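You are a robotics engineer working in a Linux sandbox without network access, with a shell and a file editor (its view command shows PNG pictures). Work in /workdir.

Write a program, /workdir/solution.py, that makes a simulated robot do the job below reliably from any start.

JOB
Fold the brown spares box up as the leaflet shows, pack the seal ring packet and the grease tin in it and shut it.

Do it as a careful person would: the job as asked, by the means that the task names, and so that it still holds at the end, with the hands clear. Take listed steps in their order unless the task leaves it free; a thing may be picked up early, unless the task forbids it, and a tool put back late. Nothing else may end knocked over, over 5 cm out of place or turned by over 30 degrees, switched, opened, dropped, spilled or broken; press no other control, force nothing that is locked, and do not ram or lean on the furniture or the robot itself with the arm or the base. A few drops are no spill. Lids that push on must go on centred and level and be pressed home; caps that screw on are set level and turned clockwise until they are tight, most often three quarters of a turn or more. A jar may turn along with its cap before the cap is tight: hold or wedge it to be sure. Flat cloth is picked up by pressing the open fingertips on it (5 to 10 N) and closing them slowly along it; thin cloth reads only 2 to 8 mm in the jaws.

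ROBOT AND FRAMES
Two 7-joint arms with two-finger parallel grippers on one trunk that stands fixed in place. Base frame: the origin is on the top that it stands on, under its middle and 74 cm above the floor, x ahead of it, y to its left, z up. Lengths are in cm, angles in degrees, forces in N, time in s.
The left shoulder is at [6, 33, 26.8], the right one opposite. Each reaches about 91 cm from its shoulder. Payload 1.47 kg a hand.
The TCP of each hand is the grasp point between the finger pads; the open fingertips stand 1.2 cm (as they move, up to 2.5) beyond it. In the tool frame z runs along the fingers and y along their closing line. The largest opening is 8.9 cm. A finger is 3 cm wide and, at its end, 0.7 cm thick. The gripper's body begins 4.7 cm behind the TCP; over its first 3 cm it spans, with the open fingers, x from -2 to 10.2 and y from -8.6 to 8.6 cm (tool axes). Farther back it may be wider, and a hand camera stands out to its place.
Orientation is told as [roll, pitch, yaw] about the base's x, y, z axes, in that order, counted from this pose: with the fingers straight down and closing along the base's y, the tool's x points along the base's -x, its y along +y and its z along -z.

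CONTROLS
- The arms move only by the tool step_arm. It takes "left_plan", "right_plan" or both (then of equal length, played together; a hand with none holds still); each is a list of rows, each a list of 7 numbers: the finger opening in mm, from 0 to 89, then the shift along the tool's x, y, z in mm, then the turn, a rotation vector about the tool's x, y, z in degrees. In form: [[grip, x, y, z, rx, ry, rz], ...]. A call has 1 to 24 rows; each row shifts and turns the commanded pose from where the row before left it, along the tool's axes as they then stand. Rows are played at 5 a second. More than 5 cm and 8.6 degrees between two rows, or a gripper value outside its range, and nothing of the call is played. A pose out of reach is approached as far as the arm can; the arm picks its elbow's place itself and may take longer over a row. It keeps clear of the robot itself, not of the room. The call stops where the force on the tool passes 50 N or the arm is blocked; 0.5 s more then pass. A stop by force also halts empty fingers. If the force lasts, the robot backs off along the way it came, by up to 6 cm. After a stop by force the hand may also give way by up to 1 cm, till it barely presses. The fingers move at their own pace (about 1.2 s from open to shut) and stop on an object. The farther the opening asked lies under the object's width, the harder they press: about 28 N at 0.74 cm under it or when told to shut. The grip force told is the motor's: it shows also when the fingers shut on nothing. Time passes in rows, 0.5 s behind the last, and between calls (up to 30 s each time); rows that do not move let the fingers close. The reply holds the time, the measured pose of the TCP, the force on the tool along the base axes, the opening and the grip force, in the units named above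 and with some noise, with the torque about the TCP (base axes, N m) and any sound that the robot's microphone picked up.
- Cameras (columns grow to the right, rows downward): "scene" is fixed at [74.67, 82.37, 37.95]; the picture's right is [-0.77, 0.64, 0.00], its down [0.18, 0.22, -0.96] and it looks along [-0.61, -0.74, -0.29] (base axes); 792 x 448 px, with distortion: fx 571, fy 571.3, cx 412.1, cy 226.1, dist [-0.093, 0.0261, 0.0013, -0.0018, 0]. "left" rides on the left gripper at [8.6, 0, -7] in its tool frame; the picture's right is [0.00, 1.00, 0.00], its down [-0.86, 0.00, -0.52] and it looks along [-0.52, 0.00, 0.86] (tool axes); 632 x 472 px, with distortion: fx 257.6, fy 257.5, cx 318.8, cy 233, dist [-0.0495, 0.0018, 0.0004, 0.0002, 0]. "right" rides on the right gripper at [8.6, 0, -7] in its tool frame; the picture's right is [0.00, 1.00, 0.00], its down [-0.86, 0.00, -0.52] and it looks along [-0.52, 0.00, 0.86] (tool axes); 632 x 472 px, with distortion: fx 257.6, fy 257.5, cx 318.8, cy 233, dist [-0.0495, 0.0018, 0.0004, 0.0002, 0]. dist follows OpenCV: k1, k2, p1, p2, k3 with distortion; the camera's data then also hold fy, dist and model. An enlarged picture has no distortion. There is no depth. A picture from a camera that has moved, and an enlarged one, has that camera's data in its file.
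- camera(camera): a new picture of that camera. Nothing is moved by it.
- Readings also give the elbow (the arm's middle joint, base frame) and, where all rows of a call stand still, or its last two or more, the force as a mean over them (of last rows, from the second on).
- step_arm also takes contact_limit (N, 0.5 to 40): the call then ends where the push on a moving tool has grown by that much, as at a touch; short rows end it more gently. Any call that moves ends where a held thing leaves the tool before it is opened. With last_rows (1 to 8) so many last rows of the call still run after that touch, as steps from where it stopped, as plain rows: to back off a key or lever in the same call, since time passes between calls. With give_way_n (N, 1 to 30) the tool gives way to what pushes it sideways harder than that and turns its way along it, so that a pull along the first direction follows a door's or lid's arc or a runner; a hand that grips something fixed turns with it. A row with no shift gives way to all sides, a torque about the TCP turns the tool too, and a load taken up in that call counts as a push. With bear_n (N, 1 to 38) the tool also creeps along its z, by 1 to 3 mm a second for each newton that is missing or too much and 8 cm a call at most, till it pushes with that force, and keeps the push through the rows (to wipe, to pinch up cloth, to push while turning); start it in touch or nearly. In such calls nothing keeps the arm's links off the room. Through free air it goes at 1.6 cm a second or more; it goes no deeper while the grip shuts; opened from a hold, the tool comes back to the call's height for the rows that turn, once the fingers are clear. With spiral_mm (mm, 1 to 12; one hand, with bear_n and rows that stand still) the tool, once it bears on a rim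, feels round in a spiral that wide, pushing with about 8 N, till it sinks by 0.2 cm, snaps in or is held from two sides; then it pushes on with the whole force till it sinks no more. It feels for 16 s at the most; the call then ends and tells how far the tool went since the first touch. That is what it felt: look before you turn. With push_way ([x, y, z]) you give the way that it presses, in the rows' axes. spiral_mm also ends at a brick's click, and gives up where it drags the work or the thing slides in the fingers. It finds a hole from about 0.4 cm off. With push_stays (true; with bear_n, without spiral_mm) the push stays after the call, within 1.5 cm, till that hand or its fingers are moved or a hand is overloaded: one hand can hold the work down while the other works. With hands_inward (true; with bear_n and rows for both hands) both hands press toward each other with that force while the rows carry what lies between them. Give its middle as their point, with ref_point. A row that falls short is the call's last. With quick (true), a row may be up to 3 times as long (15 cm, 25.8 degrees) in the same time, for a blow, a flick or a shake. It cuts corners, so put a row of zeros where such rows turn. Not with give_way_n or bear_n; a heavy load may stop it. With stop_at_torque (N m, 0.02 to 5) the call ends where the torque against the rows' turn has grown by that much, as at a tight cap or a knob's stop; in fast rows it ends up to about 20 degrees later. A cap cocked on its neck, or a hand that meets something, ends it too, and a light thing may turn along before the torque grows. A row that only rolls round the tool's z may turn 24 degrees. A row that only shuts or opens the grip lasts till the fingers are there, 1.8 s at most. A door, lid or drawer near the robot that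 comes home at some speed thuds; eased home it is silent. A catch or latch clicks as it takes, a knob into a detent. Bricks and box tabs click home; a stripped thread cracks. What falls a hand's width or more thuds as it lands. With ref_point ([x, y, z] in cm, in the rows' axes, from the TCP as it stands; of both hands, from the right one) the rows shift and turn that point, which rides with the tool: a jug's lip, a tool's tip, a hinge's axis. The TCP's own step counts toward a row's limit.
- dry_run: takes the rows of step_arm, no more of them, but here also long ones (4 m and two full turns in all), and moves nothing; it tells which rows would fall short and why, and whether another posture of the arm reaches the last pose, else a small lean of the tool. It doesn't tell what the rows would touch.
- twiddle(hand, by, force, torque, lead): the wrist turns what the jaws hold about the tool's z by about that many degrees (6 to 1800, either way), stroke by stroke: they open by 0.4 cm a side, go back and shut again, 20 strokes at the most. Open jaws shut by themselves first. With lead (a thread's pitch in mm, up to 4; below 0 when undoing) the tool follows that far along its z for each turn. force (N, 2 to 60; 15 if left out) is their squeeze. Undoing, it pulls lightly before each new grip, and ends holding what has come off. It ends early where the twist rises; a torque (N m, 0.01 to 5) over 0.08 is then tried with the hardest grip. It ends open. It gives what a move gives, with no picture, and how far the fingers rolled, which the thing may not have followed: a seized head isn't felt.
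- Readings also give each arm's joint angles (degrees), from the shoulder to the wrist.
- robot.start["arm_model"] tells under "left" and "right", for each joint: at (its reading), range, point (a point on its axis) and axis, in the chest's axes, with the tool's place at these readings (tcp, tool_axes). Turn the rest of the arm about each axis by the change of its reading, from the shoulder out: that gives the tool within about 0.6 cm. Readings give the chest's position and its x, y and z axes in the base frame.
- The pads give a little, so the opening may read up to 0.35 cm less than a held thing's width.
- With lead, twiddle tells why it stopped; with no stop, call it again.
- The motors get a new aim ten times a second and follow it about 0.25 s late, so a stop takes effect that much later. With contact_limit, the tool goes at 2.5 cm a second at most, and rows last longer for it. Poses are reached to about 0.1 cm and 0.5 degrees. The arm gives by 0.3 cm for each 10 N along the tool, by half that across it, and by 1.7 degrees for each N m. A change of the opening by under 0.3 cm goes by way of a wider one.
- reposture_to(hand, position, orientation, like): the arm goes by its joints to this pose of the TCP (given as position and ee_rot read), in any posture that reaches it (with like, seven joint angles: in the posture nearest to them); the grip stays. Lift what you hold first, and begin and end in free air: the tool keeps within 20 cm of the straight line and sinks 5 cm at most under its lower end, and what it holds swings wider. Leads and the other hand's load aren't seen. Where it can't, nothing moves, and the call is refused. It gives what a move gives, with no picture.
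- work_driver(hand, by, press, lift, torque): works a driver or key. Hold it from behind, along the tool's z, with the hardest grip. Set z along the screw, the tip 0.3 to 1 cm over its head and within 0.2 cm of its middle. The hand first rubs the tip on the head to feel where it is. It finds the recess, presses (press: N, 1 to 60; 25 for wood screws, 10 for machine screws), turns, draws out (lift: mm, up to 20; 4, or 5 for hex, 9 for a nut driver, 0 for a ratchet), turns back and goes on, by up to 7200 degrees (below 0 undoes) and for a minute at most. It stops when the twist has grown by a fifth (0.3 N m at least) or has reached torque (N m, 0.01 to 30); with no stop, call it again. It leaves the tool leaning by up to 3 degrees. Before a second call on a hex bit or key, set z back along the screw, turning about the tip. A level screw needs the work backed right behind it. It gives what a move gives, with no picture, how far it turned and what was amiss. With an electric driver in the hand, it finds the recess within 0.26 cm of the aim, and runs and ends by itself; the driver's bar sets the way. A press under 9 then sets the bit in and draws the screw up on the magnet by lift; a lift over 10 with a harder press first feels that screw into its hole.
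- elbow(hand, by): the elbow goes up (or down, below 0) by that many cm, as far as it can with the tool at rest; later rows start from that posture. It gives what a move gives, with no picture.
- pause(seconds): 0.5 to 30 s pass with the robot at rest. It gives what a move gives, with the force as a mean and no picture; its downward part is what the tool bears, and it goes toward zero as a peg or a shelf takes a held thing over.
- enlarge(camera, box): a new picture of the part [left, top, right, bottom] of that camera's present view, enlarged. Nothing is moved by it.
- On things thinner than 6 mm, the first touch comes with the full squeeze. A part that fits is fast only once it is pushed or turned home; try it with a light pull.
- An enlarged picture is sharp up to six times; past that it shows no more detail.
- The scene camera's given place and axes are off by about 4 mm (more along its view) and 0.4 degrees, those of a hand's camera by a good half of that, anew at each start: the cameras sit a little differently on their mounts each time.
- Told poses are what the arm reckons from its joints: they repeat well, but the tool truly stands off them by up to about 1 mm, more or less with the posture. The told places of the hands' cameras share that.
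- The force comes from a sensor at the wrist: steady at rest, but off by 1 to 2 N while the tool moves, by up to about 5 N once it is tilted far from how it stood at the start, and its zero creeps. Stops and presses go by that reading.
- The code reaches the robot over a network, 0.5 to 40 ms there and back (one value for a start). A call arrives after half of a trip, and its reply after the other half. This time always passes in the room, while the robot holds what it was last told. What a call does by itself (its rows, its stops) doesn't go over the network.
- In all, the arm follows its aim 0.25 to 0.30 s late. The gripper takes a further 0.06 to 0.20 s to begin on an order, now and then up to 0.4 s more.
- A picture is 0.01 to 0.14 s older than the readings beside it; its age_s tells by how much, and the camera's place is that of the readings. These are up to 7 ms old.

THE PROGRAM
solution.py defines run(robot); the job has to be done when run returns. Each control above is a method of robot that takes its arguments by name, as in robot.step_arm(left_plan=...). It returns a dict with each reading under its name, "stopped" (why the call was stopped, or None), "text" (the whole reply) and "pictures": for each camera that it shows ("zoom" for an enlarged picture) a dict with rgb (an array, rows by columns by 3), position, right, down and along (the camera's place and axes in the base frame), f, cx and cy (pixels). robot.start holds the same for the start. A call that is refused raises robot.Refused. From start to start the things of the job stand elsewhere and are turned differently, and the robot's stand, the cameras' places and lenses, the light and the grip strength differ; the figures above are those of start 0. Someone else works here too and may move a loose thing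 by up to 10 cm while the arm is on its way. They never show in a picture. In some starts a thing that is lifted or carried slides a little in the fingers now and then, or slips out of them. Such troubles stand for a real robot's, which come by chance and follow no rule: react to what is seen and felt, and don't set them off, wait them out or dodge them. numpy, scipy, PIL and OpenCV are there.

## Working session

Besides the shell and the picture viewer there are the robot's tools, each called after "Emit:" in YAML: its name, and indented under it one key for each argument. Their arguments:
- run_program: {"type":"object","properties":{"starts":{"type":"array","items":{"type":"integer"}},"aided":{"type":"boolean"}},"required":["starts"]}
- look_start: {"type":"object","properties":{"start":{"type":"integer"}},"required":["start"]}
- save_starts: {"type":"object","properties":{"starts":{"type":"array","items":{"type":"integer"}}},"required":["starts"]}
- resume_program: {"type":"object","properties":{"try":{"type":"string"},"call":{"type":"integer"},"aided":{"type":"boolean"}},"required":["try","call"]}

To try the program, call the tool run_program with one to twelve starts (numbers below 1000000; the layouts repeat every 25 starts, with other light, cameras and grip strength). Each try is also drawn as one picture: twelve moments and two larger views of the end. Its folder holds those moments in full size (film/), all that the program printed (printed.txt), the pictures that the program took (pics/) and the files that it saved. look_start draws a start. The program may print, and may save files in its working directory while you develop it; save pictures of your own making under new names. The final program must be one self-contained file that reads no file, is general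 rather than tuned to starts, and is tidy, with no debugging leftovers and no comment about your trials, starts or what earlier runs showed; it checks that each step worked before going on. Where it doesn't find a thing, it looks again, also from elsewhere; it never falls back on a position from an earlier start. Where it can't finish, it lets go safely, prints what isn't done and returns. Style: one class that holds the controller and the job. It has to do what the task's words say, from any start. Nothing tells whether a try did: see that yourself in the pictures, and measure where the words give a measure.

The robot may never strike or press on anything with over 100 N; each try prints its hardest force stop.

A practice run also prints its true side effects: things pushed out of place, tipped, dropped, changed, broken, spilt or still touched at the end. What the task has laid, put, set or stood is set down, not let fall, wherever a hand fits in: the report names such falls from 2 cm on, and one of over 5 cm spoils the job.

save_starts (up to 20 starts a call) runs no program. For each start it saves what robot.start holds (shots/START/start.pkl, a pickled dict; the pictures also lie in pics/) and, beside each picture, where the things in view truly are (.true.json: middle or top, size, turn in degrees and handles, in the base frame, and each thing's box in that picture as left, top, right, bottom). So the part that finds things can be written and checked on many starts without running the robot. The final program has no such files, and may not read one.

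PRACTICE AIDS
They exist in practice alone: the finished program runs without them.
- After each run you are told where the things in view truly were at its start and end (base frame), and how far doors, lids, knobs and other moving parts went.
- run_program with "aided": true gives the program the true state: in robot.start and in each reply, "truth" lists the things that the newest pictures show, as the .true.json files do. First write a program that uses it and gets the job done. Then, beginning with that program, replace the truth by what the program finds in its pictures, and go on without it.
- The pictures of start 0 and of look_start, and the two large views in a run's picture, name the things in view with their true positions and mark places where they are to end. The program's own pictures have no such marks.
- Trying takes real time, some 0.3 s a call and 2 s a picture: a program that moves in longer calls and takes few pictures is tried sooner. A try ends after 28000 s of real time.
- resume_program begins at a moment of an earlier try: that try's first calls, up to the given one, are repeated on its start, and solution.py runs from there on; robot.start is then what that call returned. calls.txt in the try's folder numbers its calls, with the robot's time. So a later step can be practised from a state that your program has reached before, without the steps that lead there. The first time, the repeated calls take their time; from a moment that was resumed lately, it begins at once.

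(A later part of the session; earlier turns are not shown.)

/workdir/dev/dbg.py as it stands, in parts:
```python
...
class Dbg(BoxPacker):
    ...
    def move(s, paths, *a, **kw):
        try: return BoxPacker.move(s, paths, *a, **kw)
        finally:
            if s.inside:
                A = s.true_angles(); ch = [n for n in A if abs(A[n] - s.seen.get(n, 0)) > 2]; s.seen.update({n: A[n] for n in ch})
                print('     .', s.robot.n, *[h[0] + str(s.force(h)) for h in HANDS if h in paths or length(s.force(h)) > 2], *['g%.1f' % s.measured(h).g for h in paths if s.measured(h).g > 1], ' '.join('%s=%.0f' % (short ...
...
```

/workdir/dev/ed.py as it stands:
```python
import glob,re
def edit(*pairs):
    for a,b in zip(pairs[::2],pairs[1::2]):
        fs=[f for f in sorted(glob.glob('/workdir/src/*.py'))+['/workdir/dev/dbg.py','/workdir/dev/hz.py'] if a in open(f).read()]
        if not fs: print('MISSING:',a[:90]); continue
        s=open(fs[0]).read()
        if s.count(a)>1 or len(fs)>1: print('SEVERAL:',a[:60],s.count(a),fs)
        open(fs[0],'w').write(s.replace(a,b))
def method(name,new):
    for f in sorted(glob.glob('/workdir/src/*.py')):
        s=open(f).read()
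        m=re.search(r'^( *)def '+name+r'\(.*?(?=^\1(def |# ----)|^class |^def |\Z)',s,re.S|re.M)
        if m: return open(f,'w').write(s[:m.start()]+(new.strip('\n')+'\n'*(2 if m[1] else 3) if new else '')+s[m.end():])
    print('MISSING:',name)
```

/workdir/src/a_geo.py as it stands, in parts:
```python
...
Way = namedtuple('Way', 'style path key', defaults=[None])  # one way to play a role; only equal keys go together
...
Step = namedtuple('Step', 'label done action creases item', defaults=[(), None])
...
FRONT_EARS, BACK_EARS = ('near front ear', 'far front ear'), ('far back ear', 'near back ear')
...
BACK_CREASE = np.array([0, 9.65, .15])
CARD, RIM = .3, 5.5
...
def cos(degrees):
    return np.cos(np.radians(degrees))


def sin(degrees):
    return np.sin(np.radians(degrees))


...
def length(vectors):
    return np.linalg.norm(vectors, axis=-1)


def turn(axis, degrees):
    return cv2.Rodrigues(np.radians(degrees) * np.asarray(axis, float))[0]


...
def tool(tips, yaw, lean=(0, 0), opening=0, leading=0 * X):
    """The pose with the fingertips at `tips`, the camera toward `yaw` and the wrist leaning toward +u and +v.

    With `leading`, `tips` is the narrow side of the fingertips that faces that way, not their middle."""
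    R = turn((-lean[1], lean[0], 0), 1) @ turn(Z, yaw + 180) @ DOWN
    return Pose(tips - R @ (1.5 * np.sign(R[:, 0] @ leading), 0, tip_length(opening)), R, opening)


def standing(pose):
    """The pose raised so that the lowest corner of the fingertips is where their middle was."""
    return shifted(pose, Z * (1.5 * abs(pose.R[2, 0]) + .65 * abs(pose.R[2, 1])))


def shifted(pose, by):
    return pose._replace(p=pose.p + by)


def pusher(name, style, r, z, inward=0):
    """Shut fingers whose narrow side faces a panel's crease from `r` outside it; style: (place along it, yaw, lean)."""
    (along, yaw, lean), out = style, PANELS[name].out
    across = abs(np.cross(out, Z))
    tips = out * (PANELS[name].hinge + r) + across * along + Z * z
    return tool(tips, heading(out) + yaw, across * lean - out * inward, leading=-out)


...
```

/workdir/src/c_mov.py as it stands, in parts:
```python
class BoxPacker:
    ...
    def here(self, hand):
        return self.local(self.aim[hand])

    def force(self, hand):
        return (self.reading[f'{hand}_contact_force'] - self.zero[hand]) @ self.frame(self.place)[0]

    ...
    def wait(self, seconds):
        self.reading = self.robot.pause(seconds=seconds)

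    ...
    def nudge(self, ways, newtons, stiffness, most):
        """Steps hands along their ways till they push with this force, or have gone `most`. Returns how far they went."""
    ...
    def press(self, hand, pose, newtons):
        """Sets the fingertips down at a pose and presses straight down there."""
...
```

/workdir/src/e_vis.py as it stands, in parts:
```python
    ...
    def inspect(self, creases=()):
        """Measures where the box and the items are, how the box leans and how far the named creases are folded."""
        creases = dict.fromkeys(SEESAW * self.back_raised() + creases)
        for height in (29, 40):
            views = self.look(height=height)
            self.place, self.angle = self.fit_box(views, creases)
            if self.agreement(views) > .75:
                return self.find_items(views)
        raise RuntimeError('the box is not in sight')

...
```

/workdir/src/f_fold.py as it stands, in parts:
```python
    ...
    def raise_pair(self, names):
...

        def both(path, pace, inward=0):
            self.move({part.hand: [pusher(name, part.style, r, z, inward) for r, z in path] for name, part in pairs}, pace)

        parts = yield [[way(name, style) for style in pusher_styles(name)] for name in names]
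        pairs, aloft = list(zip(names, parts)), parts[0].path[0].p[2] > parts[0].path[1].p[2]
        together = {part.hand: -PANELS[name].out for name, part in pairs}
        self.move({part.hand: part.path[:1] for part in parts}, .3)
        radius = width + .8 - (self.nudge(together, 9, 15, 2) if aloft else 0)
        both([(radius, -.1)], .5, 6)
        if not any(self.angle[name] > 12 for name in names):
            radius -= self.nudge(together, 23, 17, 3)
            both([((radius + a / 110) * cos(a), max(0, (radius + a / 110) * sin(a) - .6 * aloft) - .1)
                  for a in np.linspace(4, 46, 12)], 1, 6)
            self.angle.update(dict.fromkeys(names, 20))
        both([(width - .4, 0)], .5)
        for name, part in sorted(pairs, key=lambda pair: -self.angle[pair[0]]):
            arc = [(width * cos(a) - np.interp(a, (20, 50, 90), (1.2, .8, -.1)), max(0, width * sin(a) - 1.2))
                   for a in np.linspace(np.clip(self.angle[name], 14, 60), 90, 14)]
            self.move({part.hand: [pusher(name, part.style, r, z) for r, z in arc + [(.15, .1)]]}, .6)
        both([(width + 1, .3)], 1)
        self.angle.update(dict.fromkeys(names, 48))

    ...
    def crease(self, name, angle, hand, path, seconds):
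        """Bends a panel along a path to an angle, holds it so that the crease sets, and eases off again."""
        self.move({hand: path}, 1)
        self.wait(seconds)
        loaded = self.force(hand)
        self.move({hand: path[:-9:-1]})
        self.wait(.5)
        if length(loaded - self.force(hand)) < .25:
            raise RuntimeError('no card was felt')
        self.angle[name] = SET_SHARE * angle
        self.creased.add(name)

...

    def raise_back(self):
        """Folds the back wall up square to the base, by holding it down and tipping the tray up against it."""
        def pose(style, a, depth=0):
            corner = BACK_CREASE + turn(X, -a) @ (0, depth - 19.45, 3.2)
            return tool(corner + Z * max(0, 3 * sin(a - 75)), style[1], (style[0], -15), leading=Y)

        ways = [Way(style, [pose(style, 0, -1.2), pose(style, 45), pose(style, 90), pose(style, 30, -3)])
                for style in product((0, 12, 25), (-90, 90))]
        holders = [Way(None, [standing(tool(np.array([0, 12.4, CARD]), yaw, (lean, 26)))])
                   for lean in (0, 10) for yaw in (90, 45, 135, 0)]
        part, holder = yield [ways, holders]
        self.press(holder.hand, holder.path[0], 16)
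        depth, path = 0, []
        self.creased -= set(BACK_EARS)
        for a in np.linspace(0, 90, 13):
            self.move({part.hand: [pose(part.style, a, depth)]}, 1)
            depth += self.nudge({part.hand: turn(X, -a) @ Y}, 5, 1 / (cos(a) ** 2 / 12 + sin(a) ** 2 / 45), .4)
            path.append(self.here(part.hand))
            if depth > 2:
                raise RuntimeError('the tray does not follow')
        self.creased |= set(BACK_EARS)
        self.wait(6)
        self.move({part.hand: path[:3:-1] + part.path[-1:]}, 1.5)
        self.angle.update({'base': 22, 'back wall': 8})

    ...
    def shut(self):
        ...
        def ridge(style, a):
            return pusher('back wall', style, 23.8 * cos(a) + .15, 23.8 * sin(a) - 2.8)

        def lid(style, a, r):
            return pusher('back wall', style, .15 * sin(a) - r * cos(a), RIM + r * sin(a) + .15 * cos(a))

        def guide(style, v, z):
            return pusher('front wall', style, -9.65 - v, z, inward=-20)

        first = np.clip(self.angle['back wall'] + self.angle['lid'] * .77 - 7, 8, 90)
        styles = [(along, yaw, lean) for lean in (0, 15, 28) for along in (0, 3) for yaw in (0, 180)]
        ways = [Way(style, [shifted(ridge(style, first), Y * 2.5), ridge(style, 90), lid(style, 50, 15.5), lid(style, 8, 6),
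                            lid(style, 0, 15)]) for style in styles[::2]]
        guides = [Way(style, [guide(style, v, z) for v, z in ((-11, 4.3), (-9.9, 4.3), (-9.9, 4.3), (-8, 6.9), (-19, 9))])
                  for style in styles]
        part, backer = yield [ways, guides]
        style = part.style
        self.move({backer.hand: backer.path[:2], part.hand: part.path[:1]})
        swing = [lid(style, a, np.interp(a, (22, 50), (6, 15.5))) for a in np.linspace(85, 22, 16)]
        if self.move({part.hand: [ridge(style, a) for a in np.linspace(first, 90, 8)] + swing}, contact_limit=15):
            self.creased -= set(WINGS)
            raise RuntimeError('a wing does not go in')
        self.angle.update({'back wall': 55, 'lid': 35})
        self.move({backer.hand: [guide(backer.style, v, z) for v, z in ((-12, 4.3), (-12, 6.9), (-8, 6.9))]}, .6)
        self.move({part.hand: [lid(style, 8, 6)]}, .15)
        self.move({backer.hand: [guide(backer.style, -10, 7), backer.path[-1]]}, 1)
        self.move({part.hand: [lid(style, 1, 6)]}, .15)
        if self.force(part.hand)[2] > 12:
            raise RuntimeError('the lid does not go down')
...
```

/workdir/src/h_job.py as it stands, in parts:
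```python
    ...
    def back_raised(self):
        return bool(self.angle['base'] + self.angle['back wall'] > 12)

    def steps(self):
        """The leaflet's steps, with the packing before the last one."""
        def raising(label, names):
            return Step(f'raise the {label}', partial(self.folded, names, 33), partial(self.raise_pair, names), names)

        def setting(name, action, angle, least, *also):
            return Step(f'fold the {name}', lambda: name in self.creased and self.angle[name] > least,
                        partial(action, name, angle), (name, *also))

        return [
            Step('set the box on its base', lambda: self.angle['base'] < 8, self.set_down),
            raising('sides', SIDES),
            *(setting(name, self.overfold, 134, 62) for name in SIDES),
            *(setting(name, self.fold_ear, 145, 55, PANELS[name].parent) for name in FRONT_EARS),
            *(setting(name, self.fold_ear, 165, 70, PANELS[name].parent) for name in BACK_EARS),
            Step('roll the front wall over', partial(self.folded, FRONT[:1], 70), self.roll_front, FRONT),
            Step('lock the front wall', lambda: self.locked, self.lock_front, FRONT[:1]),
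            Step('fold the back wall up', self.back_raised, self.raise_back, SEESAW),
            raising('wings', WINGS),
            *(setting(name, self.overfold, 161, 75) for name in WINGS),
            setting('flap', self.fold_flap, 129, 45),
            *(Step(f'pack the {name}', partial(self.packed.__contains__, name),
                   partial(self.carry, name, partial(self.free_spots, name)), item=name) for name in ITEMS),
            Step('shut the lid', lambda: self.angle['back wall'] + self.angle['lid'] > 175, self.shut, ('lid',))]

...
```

Emit:
resume_program:
  try: "052_start10"
  call: 348
  aided: true

```text
start 10: the program ran to its end; ended at 616 s after 28 calls; force stops 0; side effects: spares right dust is still touched; spares left dust is still touched; picture: runs/055_start10/film.png
truly, at the start (base frame, cm): brown spares box middle [23.7, 7.5, 0.2], turned 1.0 degrees; seal ring packet middle [24.5, -26.1, 0.9], turned 120.0 degrees; brown spares box inside top [23.7, 7.7, 0.3], turned 1.0 degrees; grease tin middle [11.6, -23.1, 0.9], turned -118.0 degrees; brown spares box right side middle [35.6, 7.7, 0.2], turned to 0.0 degrees (shut 90.0, open 0.0); brown spares box right front ear middle [35.7, -4.6, 0.2], turned to -0.0 degrees (shut 90.0, open 0.0); brown spares box right back ear middle [35.4, 19.9, 0.2], turned to 0.0 degrees (shut 90.0, open 0.0); brown spares box front wall middle [23.9, -4.8, 0.2], turned to -0.0 degrees (shut 90.0, open 0.0); brown spares box back wall middle [23.6, 19.9, 0.2], turned to -0.0 degrees (shut 90.0, open 0.0); brown spares box wall top middle [23.9, -7.8, 0.2], turned to -0.0 degrees (shut 90.0, open 0.0); brown spares box inner wall middle [24.0, -10.7, 0.2], turned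 to -0.0 degrees (shut 90.0, open 0.0); brown spares box right lid wing middle [34.2, 32.1, 0.2], turned to 0.0 degrees (shut 90.0, open 0.0); brown spares box lid middle [23.5, 31.7, 0.2], turned to 0.0 degrees (shut 90.0, open 0.0); brown spares box left side middle [11.9, 7.4, 0.2], turned to 0.0 degrees (shut 90.0, open 0.0); brown spares box left front ear middle [12.1, -4.9, 0.2], turned to -0.0 degrees (shut 90.0, open 0.0); brown spares box left back ear middle [11.8, 19.6, 0.2], turned to 0.0 degrees (shut 90.0, open 0.0)
truly, at the end (base frame, cm): brown spares box middle [25.7, -1.8, 5.1], turned -1.0 degrees; seal ring packet middle [24.5, -26.1, 0.9], turned 120.0 degrees; brown spares box inside top [25.7, -1.6, 5.2], turned -1.0 degrees; grease tin middle [11.6, -23.1, 0.9], turned -118.0 degrees; brown spares box right lid wing middle [33.3, 21.3, 1.8], turned to 131.8 degrees (shut 90.0, open 0.0); brown spares box left lid wing middle [15.4, 21.6, 1.5], turned to 22.6 degrees (shut 90.0, open 0.0); brown spares box lid middle [26.0, 21.0, 0.4], turned to -0.1 degrees (shut 90.0, open 0.0); brown spares box right back ear middle [32.0, 7.6, 2.6], turned to 86.7 degrees (shut 90.0, open 0.0); brown spares box left back ear middle [19.5, 7.6, 3.1], turned to 91.5 degrees (shut 90.0, open 0.0); brown spares box back wall middle [25.8, 9.2, 0.4], turned to 29.5 degrees (shut 90.0, open 0.0); brown spares box lid flap middle [26.2, 32.4, 0.4], turned to 0.2 degrees (shut 90.0, open 0.0); brown spares box left side middle [16.6, -0.4, 7.7], turned to 88.8 degrees (shut 90.0, open 0.0); brown spares box right side middle [34.9, -0.7, 7.2], turned to 89.5 degrees (shut 90.0, open 0.0); brown spares box wall top middle [25.8, -7.4, 14.4], turned to 81.6 degrees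 (shut 90.0, open 0.0); brown spares box front wall middle [25.8, -9.0, 12.2], turned to 89.5 degrees (shut 90.0, open 0.0); leaflet middle [-19.6, 9.8, 13.3], turned 91.0 degrees
truly, parts that move: brown spares box right side turns from 90 (shut) to 0 (open) degrees: 0 at the start, 0 to 89.6 on the way, 89.5 at the end; brown spares box right front ear turns from 90 (shut) to 0 (open) degrees: -0 at the start, -0 to 89.6 on the way, 89.6 at the end; brown spares box right back ear turns from 90 (shut) to 0 (open) degrees: 0 at the start, 0 to 86.9 on the way, 86.7 at the end; brown spares box front wall turns from 90 (shut) to 0 (open) degrees: -0 at the start, -0 to 89.5 on the way, 89.5 at the end; brown spares box back wall turns from 90 (shut) to 0 (open) degrees: -0 at the start, -0 to 29.9 on the way, 29.5 at the end; brown spares box wall top turns from 90 (shut) to 0 (open) degrees: -0 at the start, -0 to 81.6 on the way, 81.6 at the end; brown spares box inner wall turns from 90 (shut) to 0 (open) degrees: -0 at the start, -0 to 97.5 on the way, 97.5 at the end; brown spares box right lid wing turns from 90 (shut) to 0 (open) degrees: 0 at the start, 0 to 131.8 on the way, 131.8 at the end
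```

```bash
cd /workdir && bash dev/l "" v | cut -c1-120 | head -40
```

```text
X
  room 1.5 [(l, (23.5, 180, 0)), (r, (23.5, 0, -15))]
     . 357 l[0.4 0. 0.2] r[0.1 0.1 0.2] [-0. 0.1 0.5]
     . 358 l[0.4 0.1 0.1] r[0.2 0.2 0.] [0.1 0.1 0.5]
     . 359 l[7.9 0.8 0.4] r[-7.3 0.1 0.] [-0.1 0.1 -0.1]
     . 360 l[9. 0.5 0.] r[-8.3 -0.4 0.1] [-0.1 0.1 -0.1]
     . 361 l[9.2 0.5 0.1] r[-8.4 -2.8 4.9] BW=6 B=24 [-0.1 -0. -0.1]
     . 362 l[21.9 0.7 0.2] r[-19.1 -2.2 5.6] fG=5 [-0.2 -0.1 -0.1]
     . 363 l[24. 0.5 0.2] r[-22.2 -2.3 5.6] fG=7 [-0.4 -0.1 -0.6]
r 2.871723202600643
     . 364 l[26.6 0.7 0.5] r[-25.3 -2.7 6.3] BW=2 fG=13 nG=6 B=28 [-0.4 -0.1 -0.6]
     . 365 l[24.3 0.7 2.7] r[-25.8 -1.5 5.6] fG=21 nG=13 [-0.5 -0.1 -0.6]
     . 366 l[26.1 1.7 4.1] r[-27.7 -1.4 5.6] [-0.5 -0.1 -0.6]
     . 367 l[26.5 1.2 4.8] r[-28.4 -3.4 6.7] fG=24 [-0.5 -0.1 -0.6]
r 2.2218971954691344
     . 368 l[28.1 2.5 7.2] r[-31.7 -3.4 6.8] [-0.5 -0.1 -0.6]
     . 369 l[30.3 3.4 7.8] r[-32.4 -2. 6.] [-0.5 -0.1 -0.6]
r 1.8281283082537243
     . 370 l[31.5 4.1 9.6] r[-35.4 -2.4 6.6] fG=28 [-0.5 -0.1 -0.6]
     . 371 l[32.2 4.6 10.6] r[-35.5 -2.3 6.6] [-0.5 -0.1 -0.6]
     . 372 l[32.6 3.5 11.2] r[-37.1 -2.5 6.7] [-0.5 -0.1 -0.6]
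r 1.4500146705210377
     . 373 l[30. 3.5 15.1] r[-34.8 -0.4 3.2] fG=38 nG=16 [-0.5 -0.2 -0.6]
z 0.4 1.3900146705210377
     . 374 l[25.8 1.8 17.5] r[-34.1 -3.2 8.9] fG=45 nG=26 [-0.6 -0.2 -1.2]
z 0.8 1.2700146705210376
     . 375 l[7.9 0.4 4.5] r[-6.6 -0.7 -0.5] fG=127 nG=22 [2.3 -0.2 -0.6]
z 1.2 1.0900146705210376
     . 376 l[7.4 0.4 1.8] r[-8.1 -0.1 -0.3] BW=-0 fG=132 [2.4 -0.1 -0.6]
z 1.6 0.8500146705210376
END t616 real 29 cpu 2
```

```bash
cd /workdir
cat > /tmp/e.py <<'E'
exec(open('dev/ed.py').read())
edit("""        def both(path, pace, inward=0):
            self.move(""","""        def go(pairs, path, inward=0):
            self.move(""","for r, z in path] for name, part in pairs}, pace)","for r, z in path] for name, part in pairs}, .4)",
"""        both([(radius, -.1)], .5, 6)
        if not any(self.angle[name] > 12 for name in names):
            radius -= self.nudge(together, 23, 17, 3)
            both([((radius + a / 110) * cos(a), max(0, (radius + a / 110) * sin(a) - .6 * aloft) - .1)
                  for a in np.linspace(4, 46, 12)], 1, 6)
            self.angle.update(dict.fromkeys(names, 20))
        both([(width - .4, 0)], .5)
""","""        go(pairs, [(radius, -.1 * (not aloft))], 6)
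        if flat := [pair for pair in pairs if self.angle[pair[0]] < 15]:
            radius -= self.nudge(together, 28 if len(flat) == 2 else 36, 19, 7.8 - 2.2 * len(flat))
            go(flat, [(radius, 1.7 - aloft), (radius - .4, width * .62 - aloft)], 6)
        go(pairs, [(width - .4, 0)])
""",
"""            self.move({part.hand: [pusher(name, part.style, r, z) for r, z in arc + [(.15, .1)]]}, .6)
        both([(width + 1, .3)], 1)
""","""            go([(name, part)], arc + [(.15, .1)])
        go(pairs, [(width + 1, .3)])
""",
"""        loaded = self.force(hand)
        self.move({hand: path[:-9:-1]})
        self.wait(.5)
        if length(loaded - self.force(hand)) < .25:
            raise RuntimeError('no card was felt')
""","""        self.move({hand: path[:-9:-1]})
""",
"SEESAW * self.back_raised() + creases","SEESAW * ('back wall' in self.creased) + creases",
"""            Step('set the box on its base', lambda: self.angle['base'] < 8, self.set_down),
""","","""            setting('flap', self.fold_flap, 129, 45),
""","""            setting('flap', self.fold_flap, 129, 45),
            Step('set the box on its base', lambda: self.angle['base'] < 8, self.set_down),
""","self.back_raised, self.raise_back","lambda: 'back wall' in self.creased, self.raise_back")
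method('back_raised','')
method('raise_back','''
    def swing(self, hand, poses, newtons):
        """Swings the tray or the lid round the back crease, by friction: the fingers keep pushing toward the crease."""
        depth, path = 0, []
        for pose in poses:
            inward = (BACK_CREASE - pose.p) * (0, 1, 1)
            inward /= length(inward)
            self.move({hand: [shifted(pose, inward * depth)]}, 1)
            depth += self.nudge({hand: inward}, newtons, 30, .6 if path else 2)
            path.append(self.here(hand))
            if depth > 2.8:
                raise RuntimeError('the card does not follow')
        return path

    def raise_back(self):
        """Folds the back wall up square to the base, by holding it down and tipping the tray up against it."""
        def pose(style, a, depth=0):
            corner = BACK_CREASE + turn(X, -a) @ (0, depth - 19.45, 3.2)
            return tool(corner + Z * max(0, 3 * sin(a - 75)), style[1], (style[0], -15), leading=Y)

        first = self.angle['base'] + self.angle['back wall']
        ways = [Way(style, [pose(style, first, -1.2), pose(style, 45), pose(style, 90), pose(style, 30, -3)])
                for style in product((0, 12, 25), (-90, 90))]
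        holders = [Way(None, [standing(tool(np.array([0, 12.4, CARD]), yaw, (lean, 26)))])
                   for lean in (0, 10) for yaw in (90, 45, 135, 0)]
        part, holder = yield [ways, holders]
        self.press(holder.hand, holder.path[0], 16)
        self.creased -= set(BACK_EARS)  # if they stand in the way, they are folded again
        path = self.swing(part.hand, [pose(part.style, a) for a in np.linspace(first, 90, 13)], 5)
        self.creased |= {'back wall', *BACK_EARS}
        self.wait(6)
        self.move({part.hand: path[:3:-1] + part.path[-1:]}, 1)
        self.angle.update({'base': 24, 'back wall': 6})
''')
E
python3 /tmp/e.py; sed -n '/def shut/,$p' src/f_fold.py | head -3
```

```text
    def shut(self):
        """Swings the lid over while the other hand backs the box, then guides the flap in behind the front wall."""
        def ridge(style, a):
```

```bash
cd /workdir && cat > /tmp/e.py <<'E'
exec(open('dev/ed.py').read())
edit("23.8 * sin(a) - 2.8)","max(0, 23.8 * sin(a) - 2.8))","self.angle['lid'] * .77 - 7, 8, 90)","self.angle['lid'] * .77 - 3, 6, 90)",
"""        swing = [lid(style, a, np.interp(a, (22, 50), (6, 15.5))) for a in np.linspace(85, 22, 16)]
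        if self.move({part.hand: [ridge(style, a) for a in np.linspace(first, 90, 8)] + swing}, contact_limit=15):
""","""        self.swing(part.hand, [ridge(style, a) for a in np.arange(first, 32, 5)], 7)
        up = [ridge(style, a) for a in np.linspace(max(first, 40), 90, 7)]
        over = [lid(style, a, np.interp(a, (22, 50), (6, 15.5))) for a in np.linspace(85, 22, 16)]
        if self.move({part.hand: up + over}, contact_limit=15):
""")
E
python3 /tmp/e.py; bash dev/mk 10 runs/052_start10/s348.st; cat > dev/s <<'E'
#!/bin/bash
# dev/s run PATTERN [n-th] [lines]: verbose log of one step
bash /workdir/dev/l "$1" v | awk -v p="$2" -v n="${3:-1}" '/^[A-Z][A-Z]/{on=($0~p && ++k==n)} on' | sed 's/^ *\. //' | cut -c1-130 | head -${4:-30}
E
```

```text
(no output)
```

Emit:
resume_program:
  try: "052_start10"
  call: 348
  aided: true

```text
start 10: the program ran to its end; ended at 1192 s after 362 calls; force stops 0; side effects: none; picture: runs/056_start10/film.png
truly, at the start (base frame, cm): brown spares box middle [23.7, 7.5, 0.2], turned 1.0 degrees; seal ring packet middle [24.5, -26.1, 0.9], turned 120.0 degrees; brown spares box inside top [23.7, 7.7, 0.3], turned 1.0 degrees; grease tin middle [11.6, -23.1, 0.9], turned -118.0 degrees; brown spares box right side middle [35.6, 7.7, 0.2], turned to 0.0 degrees (shut 90.0, open 0.0); brown spares box right front ear middle [35.7, -4.6, 0.2], turned to -0.0 degrees (shut 90.0, open 0.0); brown spares box right back ear middle [35.4, 19.9, 0.2], turned to 0.0 degrees (shut 90.0, open 0.0); brown spares box front wall middle [23.9, -4.8, 0.2], turned to -0.0 degrees (shut 90.0, open 0.0); brown spares box back wall middle [23.6, 19.9, 0.2], turned to -0.0 degrees (shut 90.0, open 0.0); brown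 spares box wall top middle [23.9, -7.8, 0.2], turned to -0.0 degrees (shut 90.0, open 0.0); brown spares box inner wall middle [24.0, -10.7, 0.2], turned to -0.0 degrees (shut 90.0, open 0.0); brown spares box right lid wing middle [34.2, 32.1, 0.2], turned to 0.0 degrees (shut 90.0, open 0.0); brown spares box lid middle [23.5, 31.7, 0.2], turned to 0.0 degrees (shut 90.0, open 0.0); brown spares box left side middle [11.9, 7.4, 0.2], turned to 0.0 degrees (shut 90.0, open 0.0); brown spares box left front ear middle [12.1, -4.9, 0.2], turned to -0.0 degrees (shut 90.0, open 0.0); brown spares box left back ear middle [11.8, 19.6, 0.2], turned to 0.0 degrees (shut 90.0, open 0.0)
truly, at the end (base frame, cm): brown spares box inside top [27.0, -9.1, 0.3], turned -22.0 degrees; brown spares box wall top middle [23.4, -17.9, 5.5], turned to 81.7 degrees (shut 90.0, open 0.0); brown spares box lid middle [27.1, -8.8, 5.1], turned to 92.1 degrees (shut 90.0, open 0.0); brown spares box inner wall middle [23.5, -17.6, 2.9], turned to 97.4 degrees (shut 90.0, open 0.0); brown spares box front wall middle [23.2, -18.2, 2.8], turned to 89.5 degrees (shut 90.0, open 0.0); brown spares box lid flap middle [23.6, -17.3, 2.6], turned to 88.2 degrees (shut 90.0, open 0.0); brown spares box right lid wing middle [35.0, -12.4, 3.0], turned to 89.7 degrees (shut 90.0, open 0.0); brown spares box right side middle [35.4, -12.7, 2.8], turned to 89.5 degrees (shut 90.0, open 0.0); brown spares box back wall middle [30.5, -0.3, 2.8], turned to 90.0 degrees (shut 90.0, open 0.0); brown spares box left lid wing middle [19.1, -5.9, 3.0], turned to 94.9 degrees (shut 90.0, open 0.0); brown spares box left side middle [18.4, -5.8, 2.8], turned to 89.5 degrees (shut 90.0, open 0.0)
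truly, parts that move: brown spares box right side turns from 90 (shut) to 0 (open) degrees: 0 at the start, 0 to 89.6 on the way, 89.5 at the end; brown spares box right front ear turns from 90 (shut) to 0 (open) degrees: -0 at the start, -0 to 89.6 on the way, 89.6 at the end; brown spares box right back ear turns from 90 (shut) to 0 (open) degrees: 0 at the start, 0 to 90 on the way, 89.6 at the end; brown spares box front wall turns from 90 (shut) to 0 (open) degrees: -0 at the start, -0 to 90.5 on the way, 89.5 at the end; brown spares box back wall turns from 90 (shut) to 0 (open) degrees: -0 at the start, -0 to 90.5 on the way, 90 at the end; brown spares box wall top turns from 90 (shut) to 0 (open) degrees: -0 at the start, -0 to 81.7 on the way, 81.7 at the end; brown spares box inner wall turns from 90 (shut) to 0 (open) degrees: -0 at the start, -0 to 97.5 on the way, 97.4 at the end; brown spares box right lid wing turns from 90 (shut) to 0 (open) degrees: 0 at the start, 0 to 155.8 on the way, 89.7 at the end
```

```bash
cd /workdir && bash dev/l "" | cut -c1-140 | head -50; bash dev/s "" "RAISE THE W"
```

```text
FOLD THE BACK WALL UP
  room 2.8 [(r, (25, -90)), (l)]
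  #399 t655 [23.2 -2.9 -0.1] err [0.1 -0. -0.1] B=35/35 FW=90/90 WT=82/82 IW=98/98 fS=90/89 fFE=90/90 fBE=87/87 nS=89/89 nFE=90/90 nBE=92/92
RAISE THE WINGS
  room 1.5 [(l, (23.5, 180, 0)), (r, (23.5, 0, -15))]
  #428 t705 [27.6 -8.5 -21.2] err [0.1 -0. -0.1] B=0/0 BW=38/38 fG=48/42 nG=51/51
FOLD THE FAR WING
  room 2.7 [(l, (28.5, 0, 0)), (r)]
  disturbed 436 [2.4 2.4 5.] None
  #443 t728 [27.6 -8.6 -21.2] err [0.1 -0.1 -0.1] BW=33/32
  room 3.0 [(l, (28.5, 0, 15)), (r)]
  disturbed 454 [0. 2.6 -3.2] None
  #460 t753 [27.5 -8.5 -21.4] err [0.1 -0. -0.2] 
  room 2.9 [(l, (26, 0, 15)), (r)]
  disturbed 468 [-2.7 0. 0.5] None
  #478 t780 [27.6 -8.5 -21.4] err [0.1 -0. -0.2] 
  room 3.0 [(l, (28.5, 0, 15)), (r)]
  disturbed 486 [-0.3 3.1 -3.6] None
  #494 t811 [27.4 -8.4 -21.2] err [0. -0. -0.1] B=28/28 BW=1/1 fG=40/42
Trying to fold the far wing: things are not where they were seen.
  #498 t814 [27.5 -8.4 -21.4] err [0.1 0. -0.2] 
FOLD THE FAR WING
  room 2.8 [(l, (28.5, 180, 15)), (r)]
  #529 t875 [27.8 -8.4 -18.4] err [0.1 0.1 0.2] B=0/0 BW=22/31 fG=87/92
FOLD THE NEAR WING
  disturbed 536 [0.4 -0.1 5.] None
  #544 t905 [27.5 -8.9 -22.2] err [0.1 -0.2 0.2] BW=28/30
  room 2.0 [(l, (28.5, 180, 0)), (r)]
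  #570 t948 [27.2 -8.8 -23.1] err [0. -0.1 0.4] nG=98/95
FOLD THE FLAP
  room 2.8 [(l, [(3, 0, 0)]), (r)]
  #600 t1004 [27.2 -8.8 -22.8] err [-0. -0.1 0.2] FL=80/78
PACK THE SEAL RING PACKET
  room 2.8 [(l), (r)]
  disturbed 608 [0. 0.1 -0.8] [24.6 -31.1 116.5]
  #614 t1024 [27.3 -8.8 -22.5] err [0.1 -0.1 0.5] 
  room 2.2 [(r), (l)]
   refused 631 left [31. -32. 5. 138. -1. 59. 14.] it found no way there; nothing moved
  #635 t1056 [27.3 -8.8 -22.6] err [0.1 -0.1 0.3] 
PACK THE GREASE TIN
   refused 638 left [39. 28. 45. 116. -15. 34. 143.] it found no way there; nothing moved
  room -0.0 [(l), (r)]
  #665 t1111 [27.3 -8.7 -22.6] err [0.1 -0. 0.3] 
SHUT THE LID
  room 1.2 [(l, (0, 0, 0)), (r, (0, 0, 15))]
  #708 t1192 [27.1 -9.3 -22.9] err [0.2 -0.1 -0.6] BW=90/90 L=91/92 FL=89/88 s[0.5 0.5]
The box is folded, packed and shut.
END t1192 real 599 cpu 35
RAISE THE WINGS
  room 1.5 [(l, (23.5, 180, 0)), (r, (23.5, 0, -15))]
409 l[-0.2 -0. -0.2] r[-0.2 -0.1 1.4] [-0.1 0. 0.1]
410 l[-0. 0.1 -0.1] r[-0.3 -1.4 4.6] [-0.1 0. 0.1]
411 l[10.6 -0.1 0.1] r[-9.9 -0.6 5.1] [-0.2 -0.1 -0.4]
412 l[23.3 0.6 0.4] r[-20.1 0.3 6.1] fG=5 [-0.5 -0.2 -1.]
413 l[26.9 0.9 1.3] r[-23.2 -0.9 6.8] fG=7 [-0.5 -0.2 -1.]
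414 l[28. 0.5 1.3] r[-25.4 -0.1 6.7] [-0.5 -0.2 -1.]
415 l[29.7 0.8 1.3] r[-25.6 0.1 6.7] [-0.6 -0.3 -1.]
416 l[12.7 -1. 7.8] r[-17.6 -2.6 7.] fG=52 nG=40 [-0.2 -0.3 -0.4]
417 l[5.8 -1.4 2.9] r[-5.8 -0.9 3.3] fG=6 nG=1 [-0.1 -0.2 -0.4]
419 l[2.9 -0.3 1.3] r[-3.4 -0.2 2.2] fG=13 nG=91 B=32 [0. -0.3 0.7]
421 l[3.9 0. 1.5] r[-4.9 -0.3 2.2] fG=83 [-0.2 -0.4 0.1]
422 l[-0. 0.1 0.1] r[0.5 -0.5 0.1] BW=29 fG=42 nG=51 B=0 [-0.1 -0.2 0.1]
423 l[-0.1 0.2 -0.2] r[0.2 -0.6 -0.1] [-0.1 -0.2 0.1]
  #428 t705 [27.6 -8.5 -21.2] err [0.1 -0. -0.1] B=0/0 BW=38/38 fG=48/42 nG=51/51
```

```bash
cd /workdir; wc -l src/*; cat src/h_job.py
```

```text
  295 src/a_geo.py
   91 src/b_arm.py
  149 src/c_mov.py
  154 src/d_plan.py
  158 src/e_vis.py
  235 src/f_fold.py
  147 src/g_pack.py
   83 src/h_job.py
 1312 total
    # ---- The job ----

    def folded(self, names, angle):
        return all(self.angle[name] > angle for name in names)

    def steps(self):
        """The leaflet's steps, with the packing before the last one."""
        def raising(label, names):
            return Step(f'raise the {label}', partial(self.folded, names, 33), partial(self.raise_pair, names), names)

        def setting(name, action, angle, least, *also):
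            return Step(f'fold the {name}', lambda: name in self.creased and self.angle[name] > least,
                        partial(action, name, angle), (name, *also))

        return [
            raising('sides', SIDES),
            *(setting(name, self.overfold, 134, 62) for name in SIDES),
            *(setting(name, self.fold_ear, 145, 55, PANELS[name].parent) for name in FRONT_EARS),
            *(setting(name, self.fold_ear, 165, 70, PANELS[name].parent) for name in BACK_EARS),
            Step('roll the front wall over', partial(self.folded, FRONT[:1], 70), self.roll_front, FRONT),
            Step('lock the front wall', lambda: self.locked, self.lock_front, FRONT[:1]),
            Step('fold the back wall up', lambda: 'back wall' in self.creased, self.raise_back, SEESAW),
            raising('wings', WINGS),
            *(setting(name, self.overfold, 161, 75) for name in WINGS),
            setting('flap', self.fold_flap, 129, 45),
            Step('set the box on its base', lambda: self.angle['base'] < 8, self.set_down),
            *(Step(f'pack the {name}', partial(self.packed.__contains__, name),
                   partial(self.carry, name, partial(self.free_spots, name)), item=name) for name in ITEMS),
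            Step('shut the lid', lambda: self.angle['back wall'] + self.angle['lid'] > 175, self.shut, ('lid',))]

    def attempt(self, step, may_move):
        """Gets ready for a step, makes sure that nothing has been moved meanwhile, and carries it out."""
        for _ in range(4):
            if step.item:
                self.search(step.item)
            self.map_room([step.item])
            action = step.action()
            roles = next(action)
            room, parts = self.plan(roles)
            if may_move and (room < ENOUGH or not self.supported(self.place)):
                may_move, place = False, self.better_place(step, room if self.supported(self.place) else -9)
                if place is not None:
                    self.move_box(place)
                    continue
            parts = self.engage(roles, parts)
            if self.undisturbed(step.item) and self.descend(parts) and self.undisturbed(step.item):
                with suppress(StopIteration):
                    action.send(parts)
                return
            self.retreat()
            self.inspect(step.creases)
        raise RuntimeError('things are not where they were seen')

    def work(self, steps, most):
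        """Attempts the first step that the pictures don't show as done, till none is left."""
        tries = Counter()
        while step := next((step for step in steps if not step.done()), None):
            if tries[step.label] == most:
                raise RuntimeError(f'could not {step.label}')
            if not tries[step.label]:
                self.tried = []
            tries[step.label] += 1
            try:
                self.attempt(step, step.creases and tries[step.label] <= 2)
            except (RuntimeError, self.robot.Refused) as trouble:
                print(f'Trying to {step.label}: {trouble}.')
            self.retreat()
            self.inspect(step.creases)

    def run(self):
        steps = self.steps()
        try:
            self.retreat()
            self.survey()
            self.work(steps, 6)
            print('The box is folded, packed and shut.')
        except (RuntimeError, self.robot.Refused) as trouble:
            self.retreat()
            print(f'Stopped: {trouble}. Not done:', '; '.join(step.label for step in steps if not step.done()))


def run(robot):
    BoxPacker(robot).run()
```

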